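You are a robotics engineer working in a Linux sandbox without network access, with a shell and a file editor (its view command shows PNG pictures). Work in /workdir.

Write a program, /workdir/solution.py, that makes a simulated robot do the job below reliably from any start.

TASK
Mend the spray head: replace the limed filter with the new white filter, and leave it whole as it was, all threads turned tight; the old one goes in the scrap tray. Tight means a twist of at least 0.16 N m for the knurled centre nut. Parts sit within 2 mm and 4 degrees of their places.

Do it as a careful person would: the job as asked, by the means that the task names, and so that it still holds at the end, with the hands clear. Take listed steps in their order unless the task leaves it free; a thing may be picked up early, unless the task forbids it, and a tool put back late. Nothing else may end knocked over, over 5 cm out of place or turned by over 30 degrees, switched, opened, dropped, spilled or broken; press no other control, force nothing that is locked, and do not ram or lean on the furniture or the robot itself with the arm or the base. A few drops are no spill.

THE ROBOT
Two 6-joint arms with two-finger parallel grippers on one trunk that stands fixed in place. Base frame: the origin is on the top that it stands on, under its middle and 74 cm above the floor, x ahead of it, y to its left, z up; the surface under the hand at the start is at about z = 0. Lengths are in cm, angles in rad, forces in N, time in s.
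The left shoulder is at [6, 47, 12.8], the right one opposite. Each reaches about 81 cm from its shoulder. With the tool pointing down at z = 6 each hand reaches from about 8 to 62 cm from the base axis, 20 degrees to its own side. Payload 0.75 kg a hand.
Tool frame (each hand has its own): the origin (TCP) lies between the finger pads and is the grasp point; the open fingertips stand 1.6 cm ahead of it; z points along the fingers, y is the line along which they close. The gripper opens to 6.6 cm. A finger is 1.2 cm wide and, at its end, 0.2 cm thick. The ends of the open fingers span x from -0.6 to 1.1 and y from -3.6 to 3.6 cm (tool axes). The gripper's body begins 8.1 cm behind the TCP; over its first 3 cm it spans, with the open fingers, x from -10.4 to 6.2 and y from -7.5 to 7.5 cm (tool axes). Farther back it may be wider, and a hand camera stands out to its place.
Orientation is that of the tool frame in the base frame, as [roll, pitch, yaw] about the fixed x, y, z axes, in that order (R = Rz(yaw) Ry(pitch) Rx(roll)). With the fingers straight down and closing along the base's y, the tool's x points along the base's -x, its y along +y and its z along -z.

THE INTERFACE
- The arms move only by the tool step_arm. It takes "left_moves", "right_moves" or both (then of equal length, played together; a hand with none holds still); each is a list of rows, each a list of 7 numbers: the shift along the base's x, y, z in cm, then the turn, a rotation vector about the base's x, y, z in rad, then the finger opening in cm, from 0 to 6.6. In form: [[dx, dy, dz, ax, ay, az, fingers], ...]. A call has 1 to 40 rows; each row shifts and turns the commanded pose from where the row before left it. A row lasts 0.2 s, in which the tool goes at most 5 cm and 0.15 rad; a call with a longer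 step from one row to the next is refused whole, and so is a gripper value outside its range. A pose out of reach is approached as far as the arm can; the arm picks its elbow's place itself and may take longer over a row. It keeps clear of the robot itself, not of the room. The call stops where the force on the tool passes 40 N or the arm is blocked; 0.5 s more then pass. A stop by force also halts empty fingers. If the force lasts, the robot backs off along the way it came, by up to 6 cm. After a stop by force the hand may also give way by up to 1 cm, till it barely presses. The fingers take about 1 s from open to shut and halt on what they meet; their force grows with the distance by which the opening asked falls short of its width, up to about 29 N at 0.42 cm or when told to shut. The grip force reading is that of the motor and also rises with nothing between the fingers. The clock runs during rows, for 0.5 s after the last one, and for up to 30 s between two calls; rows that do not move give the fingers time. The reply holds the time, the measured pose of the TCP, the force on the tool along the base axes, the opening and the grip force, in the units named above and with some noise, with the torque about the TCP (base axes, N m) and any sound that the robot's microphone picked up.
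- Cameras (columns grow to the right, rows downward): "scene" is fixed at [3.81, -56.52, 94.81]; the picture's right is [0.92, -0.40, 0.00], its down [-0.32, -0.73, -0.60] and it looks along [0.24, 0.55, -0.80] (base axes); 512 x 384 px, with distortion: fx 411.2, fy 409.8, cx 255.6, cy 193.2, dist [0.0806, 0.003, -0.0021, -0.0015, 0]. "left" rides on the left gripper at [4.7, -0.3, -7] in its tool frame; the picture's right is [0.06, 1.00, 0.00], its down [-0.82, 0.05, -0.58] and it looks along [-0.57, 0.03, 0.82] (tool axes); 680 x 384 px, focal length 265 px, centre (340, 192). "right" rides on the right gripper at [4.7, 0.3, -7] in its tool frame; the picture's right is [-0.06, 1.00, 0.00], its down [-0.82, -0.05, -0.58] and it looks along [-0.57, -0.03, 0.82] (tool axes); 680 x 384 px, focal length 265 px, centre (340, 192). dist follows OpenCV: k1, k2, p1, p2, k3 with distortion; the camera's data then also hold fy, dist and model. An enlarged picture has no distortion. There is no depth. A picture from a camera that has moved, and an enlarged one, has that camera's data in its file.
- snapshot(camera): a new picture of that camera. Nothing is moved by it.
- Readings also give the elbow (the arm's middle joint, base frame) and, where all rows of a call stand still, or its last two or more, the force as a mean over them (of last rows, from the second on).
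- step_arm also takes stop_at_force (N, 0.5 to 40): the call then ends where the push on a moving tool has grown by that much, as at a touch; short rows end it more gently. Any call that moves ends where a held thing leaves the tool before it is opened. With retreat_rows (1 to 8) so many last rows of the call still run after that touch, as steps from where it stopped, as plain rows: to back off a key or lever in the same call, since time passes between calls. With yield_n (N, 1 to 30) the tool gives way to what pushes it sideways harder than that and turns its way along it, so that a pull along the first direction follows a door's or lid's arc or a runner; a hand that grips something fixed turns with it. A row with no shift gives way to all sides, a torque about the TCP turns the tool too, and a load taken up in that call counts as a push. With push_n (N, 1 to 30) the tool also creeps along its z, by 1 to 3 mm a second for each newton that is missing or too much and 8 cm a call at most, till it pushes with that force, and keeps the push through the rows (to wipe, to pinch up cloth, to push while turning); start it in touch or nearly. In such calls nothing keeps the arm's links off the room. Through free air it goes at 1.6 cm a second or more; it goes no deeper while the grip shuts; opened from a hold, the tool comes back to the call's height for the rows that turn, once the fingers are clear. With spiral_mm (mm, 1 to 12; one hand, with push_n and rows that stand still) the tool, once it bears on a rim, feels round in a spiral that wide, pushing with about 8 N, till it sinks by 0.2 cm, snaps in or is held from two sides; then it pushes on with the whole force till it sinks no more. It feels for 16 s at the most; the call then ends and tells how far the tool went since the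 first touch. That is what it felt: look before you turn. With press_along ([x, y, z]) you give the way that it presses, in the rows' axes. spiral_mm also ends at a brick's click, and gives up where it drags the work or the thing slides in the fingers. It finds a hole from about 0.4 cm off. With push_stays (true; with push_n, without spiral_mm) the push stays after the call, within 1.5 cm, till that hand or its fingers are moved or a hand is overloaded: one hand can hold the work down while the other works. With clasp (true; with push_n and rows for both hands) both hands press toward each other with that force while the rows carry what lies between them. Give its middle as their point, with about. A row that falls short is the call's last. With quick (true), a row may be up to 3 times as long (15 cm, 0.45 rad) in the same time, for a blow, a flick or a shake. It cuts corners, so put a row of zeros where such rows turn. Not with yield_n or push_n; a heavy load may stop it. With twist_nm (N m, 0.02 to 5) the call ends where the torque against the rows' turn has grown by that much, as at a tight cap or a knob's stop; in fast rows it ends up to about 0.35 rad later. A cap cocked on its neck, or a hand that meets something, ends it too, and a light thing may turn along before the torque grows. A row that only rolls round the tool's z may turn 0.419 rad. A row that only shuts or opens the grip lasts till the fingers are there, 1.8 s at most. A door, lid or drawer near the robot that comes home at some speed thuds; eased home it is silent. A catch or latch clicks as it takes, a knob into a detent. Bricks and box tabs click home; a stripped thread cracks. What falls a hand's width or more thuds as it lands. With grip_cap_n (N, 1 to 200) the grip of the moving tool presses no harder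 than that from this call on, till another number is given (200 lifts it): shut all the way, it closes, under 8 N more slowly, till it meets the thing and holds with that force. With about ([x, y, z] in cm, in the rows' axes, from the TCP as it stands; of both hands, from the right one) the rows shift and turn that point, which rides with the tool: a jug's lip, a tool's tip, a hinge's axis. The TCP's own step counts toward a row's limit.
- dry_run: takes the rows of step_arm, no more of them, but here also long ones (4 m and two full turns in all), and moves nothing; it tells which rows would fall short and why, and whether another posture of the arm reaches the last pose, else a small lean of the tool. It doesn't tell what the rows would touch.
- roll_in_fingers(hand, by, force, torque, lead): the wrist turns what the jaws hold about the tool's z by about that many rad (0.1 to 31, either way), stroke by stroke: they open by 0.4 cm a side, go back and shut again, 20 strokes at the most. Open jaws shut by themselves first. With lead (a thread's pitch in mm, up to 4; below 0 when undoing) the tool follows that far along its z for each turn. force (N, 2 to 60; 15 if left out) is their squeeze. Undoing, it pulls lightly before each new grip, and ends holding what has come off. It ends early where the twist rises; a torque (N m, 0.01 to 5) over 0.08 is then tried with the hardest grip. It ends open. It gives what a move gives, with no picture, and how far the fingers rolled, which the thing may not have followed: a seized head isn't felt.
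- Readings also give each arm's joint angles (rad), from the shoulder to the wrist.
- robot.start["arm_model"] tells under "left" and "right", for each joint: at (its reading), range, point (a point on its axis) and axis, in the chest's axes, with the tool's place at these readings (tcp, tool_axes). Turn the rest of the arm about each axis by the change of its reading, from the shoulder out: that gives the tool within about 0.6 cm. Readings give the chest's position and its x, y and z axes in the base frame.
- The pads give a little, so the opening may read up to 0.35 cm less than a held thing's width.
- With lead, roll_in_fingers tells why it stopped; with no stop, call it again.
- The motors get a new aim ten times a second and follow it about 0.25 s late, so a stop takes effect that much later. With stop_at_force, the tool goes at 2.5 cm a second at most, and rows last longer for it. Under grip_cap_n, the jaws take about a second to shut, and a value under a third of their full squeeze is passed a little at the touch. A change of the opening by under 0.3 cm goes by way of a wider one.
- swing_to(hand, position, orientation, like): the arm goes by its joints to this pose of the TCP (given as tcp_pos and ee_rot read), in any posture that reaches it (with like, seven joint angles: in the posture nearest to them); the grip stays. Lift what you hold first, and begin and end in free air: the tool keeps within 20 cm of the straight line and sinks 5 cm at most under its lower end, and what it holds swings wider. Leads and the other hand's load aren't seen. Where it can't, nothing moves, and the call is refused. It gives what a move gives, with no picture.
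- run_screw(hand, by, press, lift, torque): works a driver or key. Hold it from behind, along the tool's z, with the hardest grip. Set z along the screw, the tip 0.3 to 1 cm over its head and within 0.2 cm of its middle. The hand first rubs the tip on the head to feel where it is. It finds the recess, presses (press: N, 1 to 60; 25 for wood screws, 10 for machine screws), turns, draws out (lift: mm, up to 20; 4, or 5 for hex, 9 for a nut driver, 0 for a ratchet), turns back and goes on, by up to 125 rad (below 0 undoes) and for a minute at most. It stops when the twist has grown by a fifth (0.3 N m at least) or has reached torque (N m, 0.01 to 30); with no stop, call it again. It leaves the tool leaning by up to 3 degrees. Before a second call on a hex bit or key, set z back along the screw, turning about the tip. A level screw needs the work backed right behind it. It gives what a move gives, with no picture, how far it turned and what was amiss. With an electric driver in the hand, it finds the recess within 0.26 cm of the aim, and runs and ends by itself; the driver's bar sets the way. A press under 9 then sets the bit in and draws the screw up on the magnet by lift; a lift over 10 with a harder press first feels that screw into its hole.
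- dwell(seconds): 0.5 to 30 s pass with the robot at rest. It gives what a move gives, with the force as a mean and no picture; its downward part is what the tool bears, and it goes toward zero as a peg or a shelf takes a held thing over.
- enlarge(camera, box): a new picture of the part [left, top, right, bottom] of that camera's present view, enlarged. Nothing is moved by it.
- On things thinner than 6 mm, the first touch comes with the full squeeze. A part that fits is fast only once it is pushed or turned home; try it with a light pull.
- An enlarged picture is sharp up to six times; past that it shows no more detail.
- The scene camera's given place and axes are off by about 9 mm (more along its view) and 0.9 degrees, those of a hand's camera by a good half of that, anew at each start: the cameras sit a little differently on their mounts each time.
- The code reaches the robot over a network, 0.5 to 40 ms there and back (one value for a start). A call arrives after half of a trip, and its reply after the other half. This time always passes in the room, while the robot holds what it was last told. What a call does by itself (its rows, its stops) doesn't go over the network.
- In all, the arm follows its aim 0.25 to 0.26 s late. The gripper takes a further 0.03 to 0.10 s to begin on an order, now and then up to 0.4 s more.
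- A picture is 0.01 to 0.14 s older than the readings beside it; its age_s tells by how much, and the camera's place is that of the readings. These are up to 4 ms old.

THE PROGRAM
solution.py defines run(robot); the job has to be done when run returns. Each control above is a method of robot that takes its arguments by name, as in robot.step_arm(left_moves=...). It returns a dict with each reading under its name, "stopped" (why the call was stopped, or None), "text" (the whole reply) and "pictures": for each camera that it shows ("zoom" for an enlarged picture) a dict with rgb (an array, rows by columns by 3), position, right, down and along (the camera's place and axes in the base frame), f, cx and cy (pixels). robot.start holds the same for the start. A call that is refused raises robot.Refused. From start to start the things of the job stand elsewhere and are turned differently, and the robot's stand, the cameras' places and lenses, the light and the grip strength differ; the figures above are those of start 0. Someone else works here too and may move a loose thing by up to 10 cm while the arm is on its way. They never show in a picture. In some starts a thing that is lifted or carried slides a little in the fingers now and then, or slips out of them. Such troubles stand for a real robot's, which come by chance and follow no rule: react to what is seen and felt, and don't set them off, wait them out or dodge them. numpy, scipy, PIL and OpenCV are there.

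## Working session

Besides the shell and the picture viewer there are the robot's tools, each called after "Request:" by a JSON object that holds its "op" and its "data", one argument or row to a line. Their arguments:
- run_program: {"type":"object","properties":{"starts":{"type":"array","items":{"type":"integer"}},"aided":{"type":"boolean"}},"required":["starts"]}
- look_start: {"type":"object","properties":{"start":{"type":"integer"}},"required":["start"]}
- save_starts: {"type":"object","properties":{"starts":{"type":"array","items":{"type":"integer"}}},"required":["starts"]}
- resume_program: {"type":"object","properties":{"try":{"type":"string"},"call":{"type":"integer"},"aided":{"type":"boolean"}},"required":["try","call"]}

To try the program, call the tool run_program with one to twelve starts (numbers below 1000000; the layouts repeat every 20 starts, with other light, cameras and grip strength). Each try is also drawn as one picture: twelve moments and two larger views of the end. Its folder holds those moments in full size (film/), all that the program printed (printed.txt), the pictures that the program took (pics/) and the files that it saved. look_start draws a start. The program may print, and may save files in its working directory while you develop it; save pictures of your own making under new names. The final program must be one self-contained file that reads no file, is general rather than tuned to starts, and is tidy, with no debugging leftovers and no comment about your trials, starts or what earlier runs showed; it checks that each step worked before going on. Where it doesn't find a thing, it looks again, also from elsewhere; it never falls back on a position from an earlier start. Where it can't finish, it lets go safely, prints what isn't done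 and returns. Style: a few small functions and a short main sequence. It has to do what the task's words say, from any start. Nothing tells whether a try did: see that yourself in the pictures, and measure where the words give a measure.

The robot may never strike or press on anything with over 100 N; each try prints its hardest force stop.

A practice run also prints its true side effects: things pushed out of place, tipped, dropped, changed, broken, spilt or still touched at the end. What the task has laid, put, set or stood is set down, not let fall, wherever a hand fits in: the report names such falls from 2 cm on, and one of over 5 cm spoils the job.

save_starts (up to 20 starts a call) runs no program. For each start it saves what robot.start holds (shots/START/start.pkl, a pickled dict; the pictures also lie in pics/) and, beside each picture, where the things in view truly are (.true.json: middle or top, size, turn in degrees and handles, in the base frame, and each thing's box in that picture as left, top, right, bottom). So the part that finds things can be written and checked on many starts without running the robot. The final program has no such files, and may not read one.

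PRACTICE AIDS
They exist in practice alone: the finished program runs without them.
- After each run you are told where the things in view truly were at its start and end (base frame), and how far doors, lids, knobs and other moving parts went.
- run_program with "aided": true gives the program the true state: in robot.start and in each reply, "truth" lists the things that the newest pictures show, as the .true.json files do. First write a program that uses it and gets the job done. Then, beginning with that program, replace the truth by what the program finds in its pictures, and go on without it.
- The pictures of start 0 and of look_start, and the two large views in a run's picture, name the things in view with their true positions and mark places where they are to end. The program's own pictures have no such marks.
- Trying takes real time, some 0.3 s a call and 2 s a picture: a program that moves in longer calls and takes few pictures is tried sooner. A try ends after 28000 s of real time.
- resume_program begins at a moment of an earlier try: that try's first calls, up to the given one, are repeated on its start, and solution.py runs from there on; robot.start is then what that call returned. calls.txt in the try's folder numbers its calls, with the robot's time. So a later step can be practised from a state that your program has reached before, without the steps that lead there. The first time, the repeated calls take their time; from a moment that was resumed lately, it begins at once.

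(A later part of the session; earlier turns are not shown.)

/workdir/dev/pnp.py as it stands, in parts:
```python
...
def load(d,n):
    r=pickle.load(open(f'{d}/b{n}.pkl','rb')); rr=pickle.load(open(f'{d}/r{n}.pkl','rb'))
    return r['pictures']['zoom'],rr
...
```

```bash
cd /workdir && ls -la . src dev runs && cat src/a_base.py src/b_vision.py && cat dev/vt.py
```

```text
.:
total 44
drwxr-xr-x  8 agent agent 4096 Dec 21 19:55 .
drwxr-xr-x 22 root  root  4096 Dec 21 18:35 ..
drwxr-xr-x  2 agent agent 4096 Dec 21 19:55 dev
drwxr-xr-x  2 agent agent 4096 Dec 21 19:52 pics
drwxr-xr-x 21 agent agent 4096 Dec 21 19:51 runs
drwxr-xr-x 22 agent agent 4096 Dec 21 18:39 shots
-rw-r--r--  1 agent agent 8557 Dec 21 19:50 solution.py
drwxr-xr-x  2 agent agent 4096 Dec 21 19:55 src
drwxr-xr-x  3 agent agent 4096 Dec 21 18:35 start0

dev:
total 88
drwxr-xr-x 2 agent agent 4096 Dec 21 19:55 .
drwxr-xr-x 8 agent agent 4096 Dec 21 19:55 ..
-rw-r--r-- 1 agent agent 2165 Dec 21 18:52 ba.py
-rw-r--r-- 1 agent agent  847 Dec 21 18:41 e1.py
-rw-r--r-- 1 agent agent  983 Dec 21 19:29 e10.py
-rw-r--r-- 1 agent agent 1706 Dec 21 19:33 e11.py
-rw-r--r-- 1 agent agent 1950 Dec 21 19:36 e12.py
-rw-r--r-- 1 agent agent 1073 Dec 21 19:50 e13.py
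-rw-r--r-- 1 agent agent 1156 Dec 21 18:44 e2.py
-rw-r--r-- 1 agent agent 1322 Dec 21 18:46 e3.py
-rw-r--r-- 1 agent agent  689 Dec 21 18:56 e4.py
-rw-r--r-- 1 agent agent 1204 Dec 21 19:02 e5.py
-rw-r--r-- 1 agent agent  659 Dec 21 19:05 e6.py
-rw-r--r-- 1 agent agent 1289 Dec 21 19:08 e7.py
-rw-r--r-- 1 agent agent 1160 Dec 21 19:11 e8.py
-rw-r--r-- 1 agent agent 1146 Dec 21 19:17 e9.py
-rw-r--r-- 1 agent agent 6735 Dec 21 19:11 lib0.py
-rw-r--r-- 1 agent agent  749 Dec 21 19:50 lib1.py
-rw-r--r-- 1 agent agent  485 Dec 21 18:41 mont.py
-rw-r--r-- 1 agent agent 2735 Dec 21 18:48 pnp.py
-rw-r--r-- 1 agent agent 1024 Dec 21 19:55 vt.py

runs:
total 84
drwxr-xr-x 21 agent agent 4096 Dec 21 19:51 .
drwxr-xr-x  8 agent agent 4096 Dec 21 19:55 ..
drwxr-xr-x  4 agent agent 4096 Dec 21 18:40 002_start16
drwxr-xr-x  4 agent agent 4096 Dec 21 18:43 003_start16
drwxr-xr-x  4 agent agent 4096 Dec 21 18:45 004_start16
drwxr-xr-x  4 agent agent 4096 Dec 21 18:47 005_start0
drwxr-xr-x  4 agent agent 4096 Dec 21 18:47 005_start16
drwxr-xr-x  4 agent agent 4096 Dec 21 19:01 006_start16
drwxr-xr-x  4 agent agent 4096 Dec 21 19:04 007_start16
drwxr-xr-x  4 agent agent 4096 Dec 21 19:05 008_start16
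drwxr-xr-x  4 agent agent 4096 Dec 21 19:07 009_start16
drwxr-xr-x  4 agent agent 4096 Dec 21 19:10 010_start16
drwxr-xr-x  4 agent agent 4096 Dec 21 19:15 011_start16
drwxr-xr-x  4 agent agent 4096 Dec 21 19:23 012_start16
drwxr-xr-x  4 agent agent 4096 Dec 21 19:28 013_start16
drwxr-xr-x  4 agent agent 4096 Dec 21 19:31 014_start16
drwxr-xr-x  4 agent agent 4096 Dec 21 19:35 015_start16
drwxr-xr-x  4 agent agent 4096 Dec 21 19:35 015_start3
drwxr-xr-x  4 agent agent 4096 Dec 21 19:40 016_start16
drwxr-xr-x  4 agent agent 4096 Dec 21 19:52 017_start1
drwxr-xr-x  4 agent agent 4096 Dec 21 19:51 017_start12

src:
total 20
drwxr-xr-x 2 agent agent 4096 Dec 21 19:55 .
drwxr-xr-x 8 agent agent 4096 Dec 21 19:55 ..
-rw-r--r-- 1 agent agent 1316 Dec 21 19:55 a_base.py
-rw-r--r-- 1 agent agent 4899 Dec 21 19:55 b_vision.py
"""Mend the spray head: take it apart, swap the filter, and screw it together again.

Lengths are in cm, angles in rad. Poses are in the base frame with the table top at z = 0.
"""
from dataclasses import dataclass, field

import cv2
import numpy as np
from scipy.optimize import least_squares
from scipy.spatial.transform import Rotation

UP = np.array([0.0, 0.0, 1.0])


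class Stuck(Exception):
    """A step that cannot be finished."""


def turn(vector):
    return Rotation.from_rotvec(vector).as_matrix()


def turn_between(start, end):
    return Rotation.from_matrix(end @ start.T).as_rotvec()


def down(yaw):
    """Tool axes with the fingers straight down."""
    return turn(UP * yaw) @ np.diag([-1.0, 1.0, -1.0])


def yaw_of(axes):
    return np.arctan2(-axes[1, 0], -axes[0, 0])


def at(place, z):
    return np.array([place[0], place[1], z], float)


def apart(a, b):
    """Distance on the table's plane."""
    return np.linalg.norm(np.asarray(a)[..., :2] - np.asarray(b)[..., :2], axis=-1)


def grid(centre, reach, step):
    """Points on a lattice round centre; reach is the half extent along each axis."""
    lines = [c + step * np.arange(-int(r / step), int(r / step) + 1) for c, r in zip(centre, reach)]
    return np.stack(np.meshgrid(*lines, indexing='ij'), -1).reshape(-1, len(centre))


# ---------------------------------------------------------------- pictures

class View:
    """A picture and the pose of its camera."""

    def __init__(self, picture, position=None, axes=None):
        given = np.stack([picture['right'], picture['down'], picture['along']], 1)
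        self.position = np.array(picture['position']) if position is None else position
        self.axes = given if axes is None else axes
        self.f, self.middle = picture['f'], np.array([picture['cx'], picture['cy']]) - 0.5
        self.barrel = picture['dist'][0] if 'dist' in picture else 0.0
        red, green, blue = cv2.split(np.log(cv2.GaussianBlur(picture['rgb'].astype(np.float32), (0, 0), 0.9) + 12))
        self.tone = cv2.merge([(red + green + blue) / 3, blue - red, 2 * (green - red)])

    def pixels(self, points):
        local = (points - self.position) @ self.axes
        flat = local[..., :2] / np.maximum(local[..., 2:], 0.1)
        if self.barrel:
            flat = flat * (1 + self.barrel * np.minimum((flat ** 2).sum(-1, keepdims=True), 1))
        return flat * self.f + self.middle

    def sample(self, pixels):
        """Brightness, blueness and greenness at pixels of shape (rows, columns, 2); NaN off the picture."""
        return cv2.remap(self.tone, pixels.astype(np.float32), None, cv2.INTER_LINEAR, borderValue=(np.nan,) * 3)

    def colours(self, points):
        return self.sample(self.pixels(points))


def circle(radius, centre=(0, 0, 0), count=48):
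    """An outline: rows of a point and the direction of the edge there."""
    angle = np.linspace(0, 2 * np.pi, count, endpoint=False)
    spoke = np.c_[np.cos(angle), np.sin(angle), 0 * angle]
    return np.hstack([radius * spoke + centre, np.cross(UP, spoke)])


def line(start, end, count=12):
    way = np.subtract(end, start)
    share = np.linspace(0.15, 0.85, count)[:, None]
    return np.hstack([start + share * way, np.tile(way / np.linalg.norm(way), (count, 1))])


def placed(outline, centre, axes=np.eye(3)):
    return np.hstack([outline[:, :3] @ axes.T + centre, outline[:, 3:] @ axes.T])


def outline_score(view, outline, centres, width):
    """For each of many places, the share of the outline that lies on edges in the picture."""
    across = width * np.cross(outline[:, 3:], UP)
    scores = []
    for chunk in np.array_split(centres, 1 + len(centres) // 4000):
        points = chunk[:, None] + outline[:, :3]
        step = np.linalg.norm(view.colours(points + across) - view.colours(points - across), axis=-1)
        scores.append(np.clip((np.nan_to_num(step) - 0.06) / 0.16, 0, 1).mean(1))
    return np.concatenate(scores)


class Edges:
    """The picture's strongest edge beside each point of an outline."""

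    def __init__(self, view, outline, reach):
        points = outline[:, :3]
        pixels = view.pixels(points)
        along = view.pixels(points + 0.01 * outline[:, 3:]) - pixels
        self.across = along[:, ::-1] * [1, -1] / np.linalg.norm(along, axis=1, keepdims=True)
        self.scale = view.f / ((points - view.position) @ view.axes[:, 2])
        offsets = np.linspace(-1, 1, 31) * np.maximum(reach * self.scale, 3)[:, None]
        profile = view.sample(pixels[:, None] + offsets[..., None] * self.across[:, None])
        step = np.nan_to_num(np.linalg.norm(profile[:, 2:] - profile[:, :-2], axis=-1))
        best = (step * np.exp(-np.linspace(-1, 1, 29) ** 2)).argmax(1)
        peak = np.maximum(step - 0.5 * step[np.arange(len(step)), best, None], 0)
        peak *= np.abs(offsets[:, 1:-1] - offsets[np.arange(len(step)), best + 1, None]) < 2.5
        shift = (peak * offsets[:, 1:-1]).sum(1) / (peak.sum(1) + 1e-9)
        self.found = pixels + shift[:, None] * self.across
        self.weight = np.clip(step.max(1) / (offsets[:, 2] - offsets[:, 0]) / 0.04 - 0.3, 0, 1)

    def misses(self, pixels):
        """How far, in cm, these pixels lie off the edges."""
        return ((pixels - self.found) * self.across).sum(1) / self.scale


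def fit_outline(view, outline, centre, axes=np.eye(3), slack=(1, 1, 1, 0.1, 0.1, 1e-4), reach=0.2):
    """Shift and turn an outline onto the picture's edges; slack is how free each of the six ways is.

    Returns its centre, its axes and the share of it that lies on edges.
    """
    def pose(change):
        return placed(outline, centre + change[:3], turn(change[3:]) @ axes)

    def misses(change):
        return np.r_[edges.weight * edges.misses(view.pixels(pose(change)[:, :3])) / 0.02, change / slack]

    change = np.zeros(6)
    for share in (1, 0.6, 0.4):
        edges = Edges(view, pose(change), reach * share)
        change = least_squares(misses, change, loss='cauchy', x_scale=slack, max_nfev=20).x
    near = np.abs(edges.misses(view.pixels(pose(change)[:, :3]))) < np.maximum(0.035, 0.7 / edges.scale)
    return centre + change[:3], turn(change[3:]) @ axes, np.mean(near * edges.weight)

import pickle,sys,glob,time
from PIL import Image
exec(open('/workdir/src/a_base.py').read()); exec(open('/workdir/src/b_vision.py').read())
np.set_printoptions(precision=3,suppress=True,linewidth=170)
def ld(f):
    r=pickle.load(open(f,'rb')); return list(r['pictures'].values())[0], r
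def draw(pic,view,outs,name=None,scale=1):
    im=cv2.resize(pic['rgb'],None,fx=scale,fy=scale,interpolation=cv2.INTER_CUBIC).copy()
    for i,o in enumerate(outs):
        for u,v in (view.pixels(o[:,:3])+.5)*scale-.5:
            if abs(u)<5000 and abs(v)<5000: cv2.circle(im,(int(u*16),int(v*16)),16,[(255,0,0),(0,255,0),(255,0,255),(0,255,255)][i%4],-1,cv2.LINE_AA,4)
    if name: Image.fromarray(im).save(name)
    return im
def sheet(ims,cols,name='/workdir/pics/m.png'):
    h=max(i.shape[0] for i in ims); w=max(i.shape[1] for i in ims); W=np.zeros((h*((len(ims)+cols-1)//cols),w*cols,3),np.uint8)
    for k,i in enumerate(ims): W[k//cols*h:k//cols*h+i.shape[0],k%cols*w:k%cols*w+i.shape[1]]=i
    Image.fromarray(W).save(name)
```

```bash
cd /workdir && cat dev/lib0.py dev/lib1.py
```

```text
import numpy as np, pickle, math
from PIL import Image
from scipy.spatial.transform import Rotation as Rot
np.set_printoptions(precision=3, suppress=True, linewidth=160)
def down(yaw=0.0):
    return Rot.from_euler('z', yaw).as_matrix() @ np.diag([-1.,1,-1])
class Arm:
    def __init__(s, robot, hand):
        s.robot, s.hand = robot, hand
        s.r = robot.start
        s.gap = s.r[hand+'_finger_gap']
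    @property
    def p(s): return np.array(s.r[s.hand+'_tcp_pos'])
    @property
    def R(s): return Rot.from_euler('xyz', s.r[s.hand+'_ee_rot']).as_matrix()
    def rows(s, rows, **kw):
        s.r = s.robot.step_arm(**{s.hand+'_moves': [[float(x) for x in r] for r in rows]}, **kw)
        if s.r['stopped']: print('   STOPPED', s.r['stopped'])
        return s.r
    def rel(s, d, w=(0,0,0), step=2.5, rest=0, **kw):
        d, w = np.array(d,float), np.array(w,float)
        n = int(max(1, math.ceil(np.linalg.norm(d)/step), math.ceil(np.linalg.norm(w)/0.12)))
        rows = [[*(d/n), *(w/n), s.gap]]*n + [[0]*6+[s.gap]]*rest
        while rows:
            s.rows(rows[:40], **kw); rows = rows[40:]
        return s.r
    def goto(s, p, R=None, it=1, **kw):
        for i in range(it):
            w = Rot.from_matrix(R @ s.R.T).as_rotvec() if R is not None else np.zeros(3)
            s.rel(np.array(p)-s.p, w, **kw)
            w = Rot.from_matrix(R @ s.R.T).as_rotvec() if R is not None else np.zeros(3)
            print('  goto', np.array(p), 'err', s.p-np.array(p), np.degrees(-w), 'F', s.r[s.hand+'_contact_force'], 't', s.r['time_s'])
    def grip(s, g, **kw):
        s.gap = g
        s.rows([[0]*6+[g]], **kw)
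        print('  grip', g, s.r[s.hand+'_finger_gap'], s.r[s.hand+'_gripper_force'])
    def show(s, tag=''):
        print(tag, 'p', s.p, 'rot', s.r[s.hand+'_ee_rot'], 'F', s.r[s.hand+'_contact_force'], 'T', s.r[s.hand+'_wrist_torque'], 'gap', s.r[s.hand+'_finger_gap'], s.r[s.hand+'_gripper_force'], 't', s.r['time_s'])
def snap(robot, name, cam, box=None):
    r = robot.enlarge(camera=cam, box=[int(b) for b in box]) if box is not None else robot.snapshot(camera=cam)
    p = r['pictures']['zoom' if box is not None else cam]
    Image.fromarray(p['rgb']).save(name+'.png')
    pickle.dump(r, open(name+'.pkl','wb'))
    return r
def proj(pic, P):
    d = np.asarray(P,float)-pic['position']
    z = d@pic['along']
    return np.stack([pic['cx']+pic['f']*(d@pic['right'])/z, pic['cy']+pic['f']*(d@pic['down'])/z],-1)
def truth(r, name):
    t = r['truth']
    t = t['things'] if isinstance(t, dict) else t
    for th in t:
        if th['name']==name: return th
def zoom_at(robot, name, P, half=12):
    pic = robot.start['pictures'].get('scene') or robot.snapshot(camera='scene')['pictures']['scene']; robot.start['pictures']['scene']=pic
    u,v = proj(pic,P); h = half*pic['f']/np.linalg.norm(np.array(P)-pic['position'])
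    return snap(robot,name,'scene',[max(0,u-h*4/3),max(0,v-h),min(512,u+h*4/3),min(384,v+h)])
class Kin:
    J=[0,1,3,4,5,6]
    def __init__(s, start, hand):
        m=start['arm_model'][hand]; s.m=m
        s.q0=np.array(m['at'])[s.J]; s.pt=np.array(m['point'])[s.J]+start['chest position']; s.ax=np.array(m['axis'])[s.J]
        s.ax/=np.linalg.norm(s.ax,axis=1)[:,None]
        s.p0=np.array(m['tcp'])+start['chest position']; s.R0=Rot.from_matrix(np.array(m['tool_axes']).T).as_matrix()
    def fk(s,q):
        R=np.eye(3); t=np.zeros(3); P=[];A=[]
        for i in range(6):
            P.append(R@s.pt[i]+t); A.append(R@s.ax[i])
            Q=Rot.from_rotvec(s.ax[i]*(q[i]-s.q0[i])).as_matrix()
            t=t+R@(s.pt[i]-Q@s.pt[i]); R=R@Q
        p=R@s.p0+t; P=np.array(P);A=np.array(A)
        Jm=np.vstack([np.cross(A,p-P).T,A.T])
        return p,R@s.R0,Jm
    def ik(s,p,R,q):
        q=np.array(q,float)
        for i in range(30):
            p1,R1,Jm=s.fk(q)
            e=np.r_[p-p1,Rot.from_matrix(R@R1.T).as_rotvec()]
            dq=np.linalg.solve(Jm,e); q+=dq*min(1,0.3/np.abs(dq).max())
            if np.abs(dq).max()<1e-7: break
        return q
class Arm2(Arm):
    def __init__(s,robot,hand,r=None):
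        super().__init__(robot,hand)
        if r: s.r=r
    def fine(s,p,R,n=4,tol=.05,**kw):
        p=np.array(p,float)
        for i in range(n):
            e=p-s.p; w=Rot.from_matrix(R@s.R.T).as_rotvec()
            if np.abs(e).max()<tol and i: break
            s.rel(e*(1 if i==0 else .9),w*(1 if i==0 else .7),rest=2,**kw)
        print('  fine',p,'err',s.p-p,np.degrees(Rot.from_matrix(s.R@R.T).as_rotvec()).round(2),i,'F',s.r[s.hand+'_contact_force'])
    def slide(s,p,R,step=.7):
        p=np.array(p,float)
        for i in range(30):
            e=p-s.p; w=Rot.from_matrix(R@s.R.T).as_rotvec()
            if abs(e[2])<.08 or (i and e[2]*last<0): break
            z0=s.p[2]; last=e[2]
            e[2]=np.clip(e[2],-step,step); e[:2]*=.8
            s.rel(e,w*.5,step=.4,rest=1)
            print('    slide',s.p,'lat',(s.p-p)[:2],np.degrees(Rot.from_matrix(s.R@R.T).as_rotvec()).round(2),'F',s.r[s.hand+'_contact_force'])
            if abs(s.r[s.hand+'_contact_force'][2])>12: break
def tr(r):
    for t in r.get('truth',[]):
        if t['name'] not in('leaflet','scrap tray','descaler carton'): print('      T',t['name'],t.get('centre'),t['size'],t['yaw'],t.get('tilt'),t.get('foot_top_z'))
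def rv(R): return Rot.from_matrix(R).as_rotvec()
class Arm3(Arm2):
    def __init__(s,robot,hand):
        super().__init__(robot,hand); s.cp=s.p.copy(); s.cR=s.R.copy(); s.K=Kin(robot.start,hand) if 'arm_model' in robot.start else None
    def rows(s,rows,**kw):
        super().rows(rows,**kw)
        for r in rows:
            s.cp=s.cp+r[:3]; s.cR=Rot.from_rotvec(r[3:6]).as_matrix()@s.cR
        if s.r['stopped']: s.cp=s.p.copy(); s.cR=s.R.copy()
        return s.r
    def spin(s,a,dz=0,rate=.41,**kw):
        n=int(math.ceil(abs(a)/rate)); ax=s.cR[:,2]
        return s.rows([[0,0,dz/n,*(ax*a/n),s.gap]]*n,**kw)
    @property
    def room(s):
        q=s.r[s.hand+'_joint angles'][6]; sg=1 if s.hand=='left' else -1
        return (q+2.94, q-2.94) if sg>0 else (2.94-q,-2.94-q)
    def show(s,tag=''):
        print(tag,'p',s.p,'cmd-p',s.cp-s.p,'tilt',np.degrees(s.R[:2,2]).round(2),'cmd-R',np.degrees(rv(s.cR@s.R.T)).round(2),'F', s.r[s.hand+'_contact_force'], 'T', s.r[s.hand+'_wrist_torque'], 'gap', s.r[s.hand+'_finger_gap'], s.r[s.hand+'_gripper_force'], 't', s.r['time_s'])
    def yawR(s): return down(np.arctan2(-s.R[1,0],-s.R[0,0]))
def Fz(L): return L.r[L.hand+'_contact_force'][2]
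def touch(L,xy,R,zmin,step=.3,force=7):
    for i in range(40):
        e=np.r_[(np.array(xy)-L.p[:2])*.7,-step]; z0=L.p[2]
        L.rel(e,rv(R@L.R.T)*.4,rest=1); L.show('   touch')
        if Fz(L)>force or L.p[2]<zmin: break
class Arm4(Arm3):
    W=np.array([2,16,8,3,7,6])*1e-3
    def __init__(s,robot,hand):
        super().__init__(robot,hand)
        s.mid=np.array([0,0,-10,0,0,0])*1e-3
    def q(s): return np.array(s.r[s.hand+'_joint angles'])[s.K.J]
    def servo(s,p,R,rest=0,step=2.5,gain=1):
        now=s.K.ik(s.p,s.R,s.q()); goal=s.K.ik(p,R,now); need=goal-now
        lag=s.K.ik(s.cp,s.cR,now)-now
        big=np.abs(need)>.008
        lag=np.where(big,s.mid+np.sign(need)*s.W,lag)
        P,Q,_=s.K.fk(now+need*np.where(big,1,gain)+lag)
        s.rel(P-s.cp,rv(Q@s.cR.T),rest=rest,step=step)
        new=s.K.ik(s.p,s.R,s.q()); seen=s.K.ik(s.cp,s.cR,s.q())-new
        s.mid=np.where((np.abs(new-now)>.005)&(np.abs(need)<.15),seen-np.sign(new-now)*s.W,s.mid)
```

```bash
cd /workdir && cat dev/e13.py; cat dev/mont.py; ls runs/017_start1 runs/017_start12 | head -80; cat shots/1/pics/000_scene.true.json | head -c 2500
```

```text
def run(robot):
    L = Arm4(robot,'left'); Rr=Arm4(robot,'right')
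    h=np.array(truth(robot.start,'spray rose')['centre'])*[1,1,0]
    f=np.array(truth(robot.start,'white filter')['centre'])*[1,1,0]
    Rr.servo(np.array([22,-47,32.]),down(0))
    def sv(n,cam,box=None):
        r=snap(robot,n,cam,box); r['read']=L.r; pickle.dump(r,open(n+'.pkl','wb'))
    for i,x in enumerate((9,21,33)):
        L.servo(np.array([x,16,30.]),down(0),rest=1); sv(f'sur{i}','left')
    sv('scene','scene')
    for i,(d,y) in enumerate((([0,0,26],0),([0,0,19],0),([0,0,19],-1.2),([0,0,19],1.2),([-1,8,19],-.4),([-1,-8,19],.4))):
        L.servo(h+d,down(y),rest=1); sv(f'h{i}','left',[170,0,510,192])
    L.servo(f+[0,0,19],down(0),rest=1); sv('f0','left'); sv('f1','left',[170,0,510,192])
    P=np.array([13,20,22.]); L.servo(P,down(0)); P[2]=6
    for i,y in enumerate((0,-.8,-1.6,-2.4,.8,1.6)):
        L.servo(P,down(y),rest=1); L.servo(P,down(y),rest=1); r=zoom_at(robot,f'g{i}',P+[0,0,8],15); r['read']=L.r; pickle.dump(r,open(f'g{i}.pkl','wb'))
    zoom_at(robot,'v',h+[0,0,6],9)
import sys,glob
from PIL import Image, ImageDraw
d=sys.argv[1]; cols=int(sys.argv[2]); names=sys.argv[3:]
ims=[Image.open(f'{d}/{n}.png' if not n.endswith('.png') else f'{d}/{n}').convert('RGB') for n in names]
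w=max(i.width for i in ims); h=max(i.height for i in ims)
W=Image.new('RGB',(w*cols,h*((len(ims)+cols-1)//cols)))
for i,im in enumerate(ims):
    ImageDraw.Draw(im).text((3,3),names[i],fill=(255,255,0))
    W.paste(im,((i%cols)*w,(i//cols)*h))
W.save('/workdir/pics/m.png')
runs/017_start1:
calls.txt
f0.pkl
f0.png
f1.pkl
f1.png
film
film.png
g0.pkl
g0.png
g1.pkl
g1.png
g2.pkl
g2.png
g3.pkl
g3.png
g4.pkl
g4.png
g5.pkl
g5.png
h0.pkl
h0.png
h1.pkl
h1.png
h2.pkl
h2.png
h3.pkl
h3.png
h4.pkl
h4.png
h5.pkl
h5.png
pics
printed.txt
scene.pkl
scene.png
solution.py
sur0.pkl
sur0.png
sur1.pkl
sur1.png
sur2.pkl
sur2.png
v.pkl
v.png

runs/017_start12:
film
film.png
pics
printed.txt
solution.py
{"time_s": 0.0, "things": [{"name": "white filter", "centre": [26.0, 3.1, 1.3], "size": [3.3, 3.3, 2.5], "yaw": -175.0, "tilt": 0, "foot_top_z": [0.0, 2.5]}, {"name": "chrome shell", "centre": [20.8, -1.0, 9.3], "size": [5.4, 5.4, 3.0], "yaw": -90.0, "tilt": 0, "foot_top_z": [7.8, 10.8], "box": [248, 195, 275, 211]}, {"name": "spray rose", "centre": [20.8, -1.0, 11.1], "size": [5.5, 5.5, 1.4], "yaw": -90.0, "tilt": 0, "foot_top_z": [10.4, 11.8], "box": [248, 179, 276, 201]}, {"name": "knurled centre nut", "centre": [20.8, -1.0, 12.5], "size": [2.7, 2.7, 1.4], "yaw": -90.0, "tilt": 0, "foot_top_z": [11.8, 13.2], "box": [255, 178, 268, 192]}, {"name": "scrap tray", "top": [15.4, -26.9, 0.4], "size": [10.4, 9.4], "yaw": -101.0}, {"name": "leaflet", "centre": [39.3, 8.7, 13.3], "size": [42.0, 19.3, 26.5], "yaw": -91.0, "tilt": 0, "foot_top_z": [0.0, 26.5], "box": [212, 26, 403, 238]}, {"name": "scrap tray", "centre": [15.4, -26.9, 1.5], "size": [11.0, 10.0, 3.0], "yaw": -101.0, "tilt": 0, "foot_top_z": [0.0, 3.0], "box": [291, 284, 370, 361]}]}
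```

```bash
cd /workdir && python3 dev/mont.py runs/017_start1 2 v h0 sur0 sur1 f0 g0
```

```text
(no output)
```

View /workdir/pics/m.png

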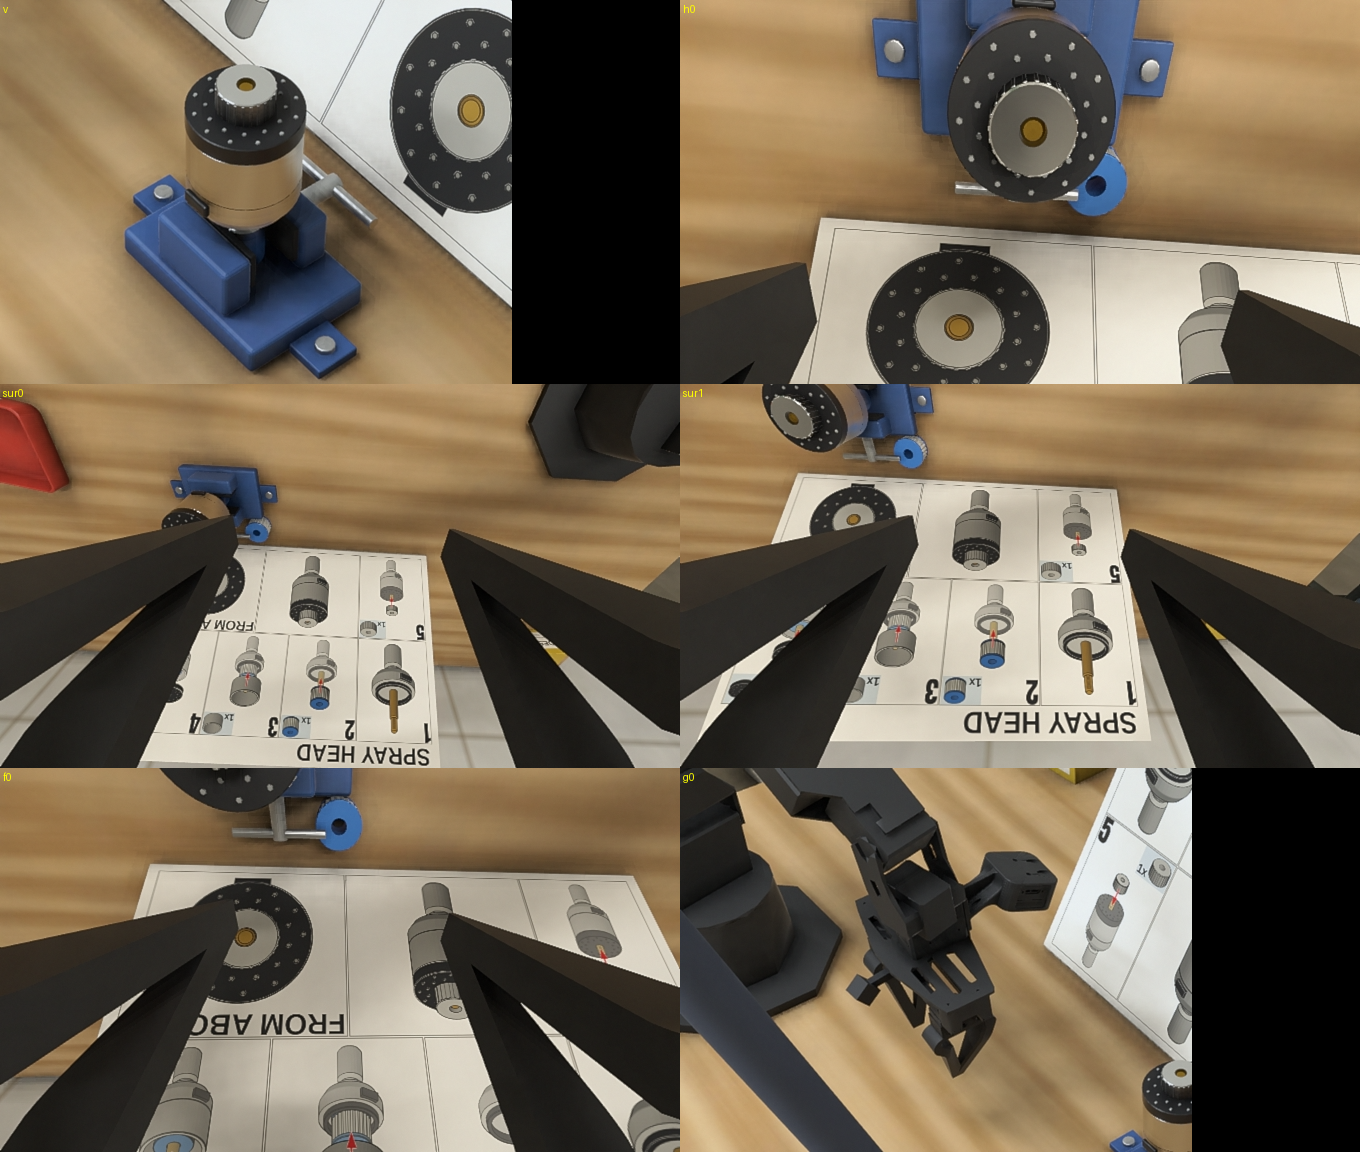

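```bash
cd /workdir && cat > dev/lay.py <<'E'
import json,glob,pickle,numpy as np
def things(s):
    T={}
    for f in sorted(glob.glob(f'/workdir/shots/{s}/pics/*.true.json')):
        for t in json.load(open(f))['things']:
            if 'centre' in t: T[t['name']]=t
    return T
if __name__=='__main__':
  for s in range(20):
    T=things(s); r=pickle.load(open(f'/workdir/shots/{s}/start.pkl','rb'))
    g=lambda n:(T[n]['centre'][:2],T[n]['yaw']) if n in T else None
    print(s,'head',g('spray rose'),'filt',g('white filter'),'tray',g('scrap tray'),'leaf',g('leaflet'),'cart',g('descaler carton'),'L',np.round(r['left_tcp_pos']),'R',np.round(r['right_tcp_pos']),[k for k in T if k not in('spray rose','white filter','scrap tray','leaflet','descaler carton','chrome shell','knurled centre nut')])
E
python3 dev/lay.py
```

```text
0 head ([30.8, 19.0], -90.0) filt ([30.4, 3.5], -171.0) tray None leaf ([59.9, 22.5], -83.0) cart None L [40. 41. 29.] R [ 30. -47.  33.] []
1 head ([20.8, -1.0], -90.0) filt ([26.0, 3.1], -175.0) tray ([15.4, -26.9], -101.0) leaf ([39.3, 8.7], -91.0) cart None L [28.  6. 28.] R [ 30. -19.  31.] []
2 head ([20.8, 4.0], -90.0) filt ([22.2, -10.2], 72.0) tray ([8.2, -14.7], 114.0) leaf ([48.0, -2.1], -100.0) cart None L [27. 10. 28.] R [ 30. -20.  29.] []
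3 head ([20.8, 4.0], -90.0) filt ([11.1, 3.9], -155.0) tray ([21.1, -19.4], 19.0) leaf ([41.6, 3.9], -90.0) cart None L [28.  8. 28.] R [ 32. -16.  29.] []
4 head ([30.8, 14.0], -90.0) filt ([9.2, 7.6], 3.0) tray ([31.4, 0.7], -78.0) leaf ([55.1, 17.3], -87.0) cart None L [30. 29. 29.] R [ 30. -47.  33.] []
5 head ([20.8, 4.0], -90.0) filt ([23.0, -16.5], 166.0) tray ([18.1, -28.8], -88.0) leaf ([44.1, -8.4], -98.0) cart ([51.8, 61.0], -85.0) L [40. 47. 28.] R [ 39. -38.  29.] []
6 head ([25.8, 19.0], -90.0) filt ([16.3, 8.1], 126.0) tray None leaf ([51.3, 27.7], -84.0) cart None L [29. 37. 32.] R [ 30. -47.  33.] []
7 head ([15.8, 14.0], -90.0) filt ([3.3, -12.5], -73.0) tray ([19.5, -17.0], -86.0) leaf ([38.7, 15.3], -107.0) cart None L [31. 18. 29.] R [29. -4. 28.] []
8 head ([30.8, 4.0], -90.0) filt ([33.8, 17.1], -125.0) tray ([26.9, -19.3], -112.0) leaf ([53.7, 3.0], -95.0) cart None L [30. 19. 29.] R [28. -8. 28.] []
9 head ([20.8, 9.0], -90.0) filt ([17.6, 1.1], 15.0) tray ([18.1, -9.8], 163.0) leaf ([47.9, 5.3], -94.0) cart None L [31. 17. 31.] R [29. -5. 28.] []
10 head ([20.8, 14.0], -90.0) filt ([32.9, 21.6], -18.0) tray None leaf ([50.0, 21.9], -90.0) cart None L [32. 33. 29.] R [ 30. -47.  33.] []
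11 head ([20.8, 9.0], -90.0) filt ([13.2, 17.2], 15.0) tray ([23.4, -20.5], -51.0) leaf ([40.9, 20.9], -86.0) cart None L [29. 20. 29.] R [ 30. -47.  33.] []
12 head ([20.8, 9.0], -90.0) filt ([24.2, -5.1], -24.0) tray ([12.9, -13.7], -111.0) leaf ([48.5, 12.0], -80.0) cart None L [30. 19. 29.] R [27. -9. 28.] []
13 head ([30.8, 9.0], -90.0) filt ([25.3, -7.4], 170.0) tray ([39.2, -11.4], -16.0) leaf ([60.3, 7.4], -88.0) cart None L [26. 12. 31.] R [28. -9. 29.] []
14 head ([20.8, 19.0], -90.0) filt ([15.4, 9.0], 172.0) tray None leaf ([47.9, 12.2], -91.0) cart None L [28. 31. 36.] R [ 30. -47.  33.] []
15 head ([15.8, 14.0], -90.0) filt ([17.5, 0.0], 115.0) tray None leaf ([41.1, 23.6], -94.0) cart None L [31. 34. 32.] R [ 30. -47.  33.] []
16 head ([30.8, 14.0], -90.0) filt ([28.2, -4.9], 21.0) tray ([24.7, -20.1], -86.0) leaf ([54.2, 17.6], -74.0) cart None L [30. 19. 29.] R [ 27. -11.  28.] []
17 head ([30.8, 14.0], -90.0) filt ([38.2, -6.7], -173.0) tray ([21.3, 3.0], 105.0) leaf ([52.1, 17.6], -92.0) cart None L [29. 21. 31.] R [29. -4. 28.] []
18 head ([25.8, 9.0], -90.0) filt ([13.9, -5.3], -99.0) tray ([26.3, -12.9], -55.0) leaf ([53.5, 1.4], -86.0) cart None L [26. 13. 31.] R [28. -9. 31.] []
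19 head ([30.8, 19.0], -90.0) filt ([12.4, 5.7], 18.0) tray ([25.5, -1.4], -124.0) leaf ([52.9, 14.3], -86.0) cart None L [29. 33. 29.] R [ 30. -47.  33.] []
```

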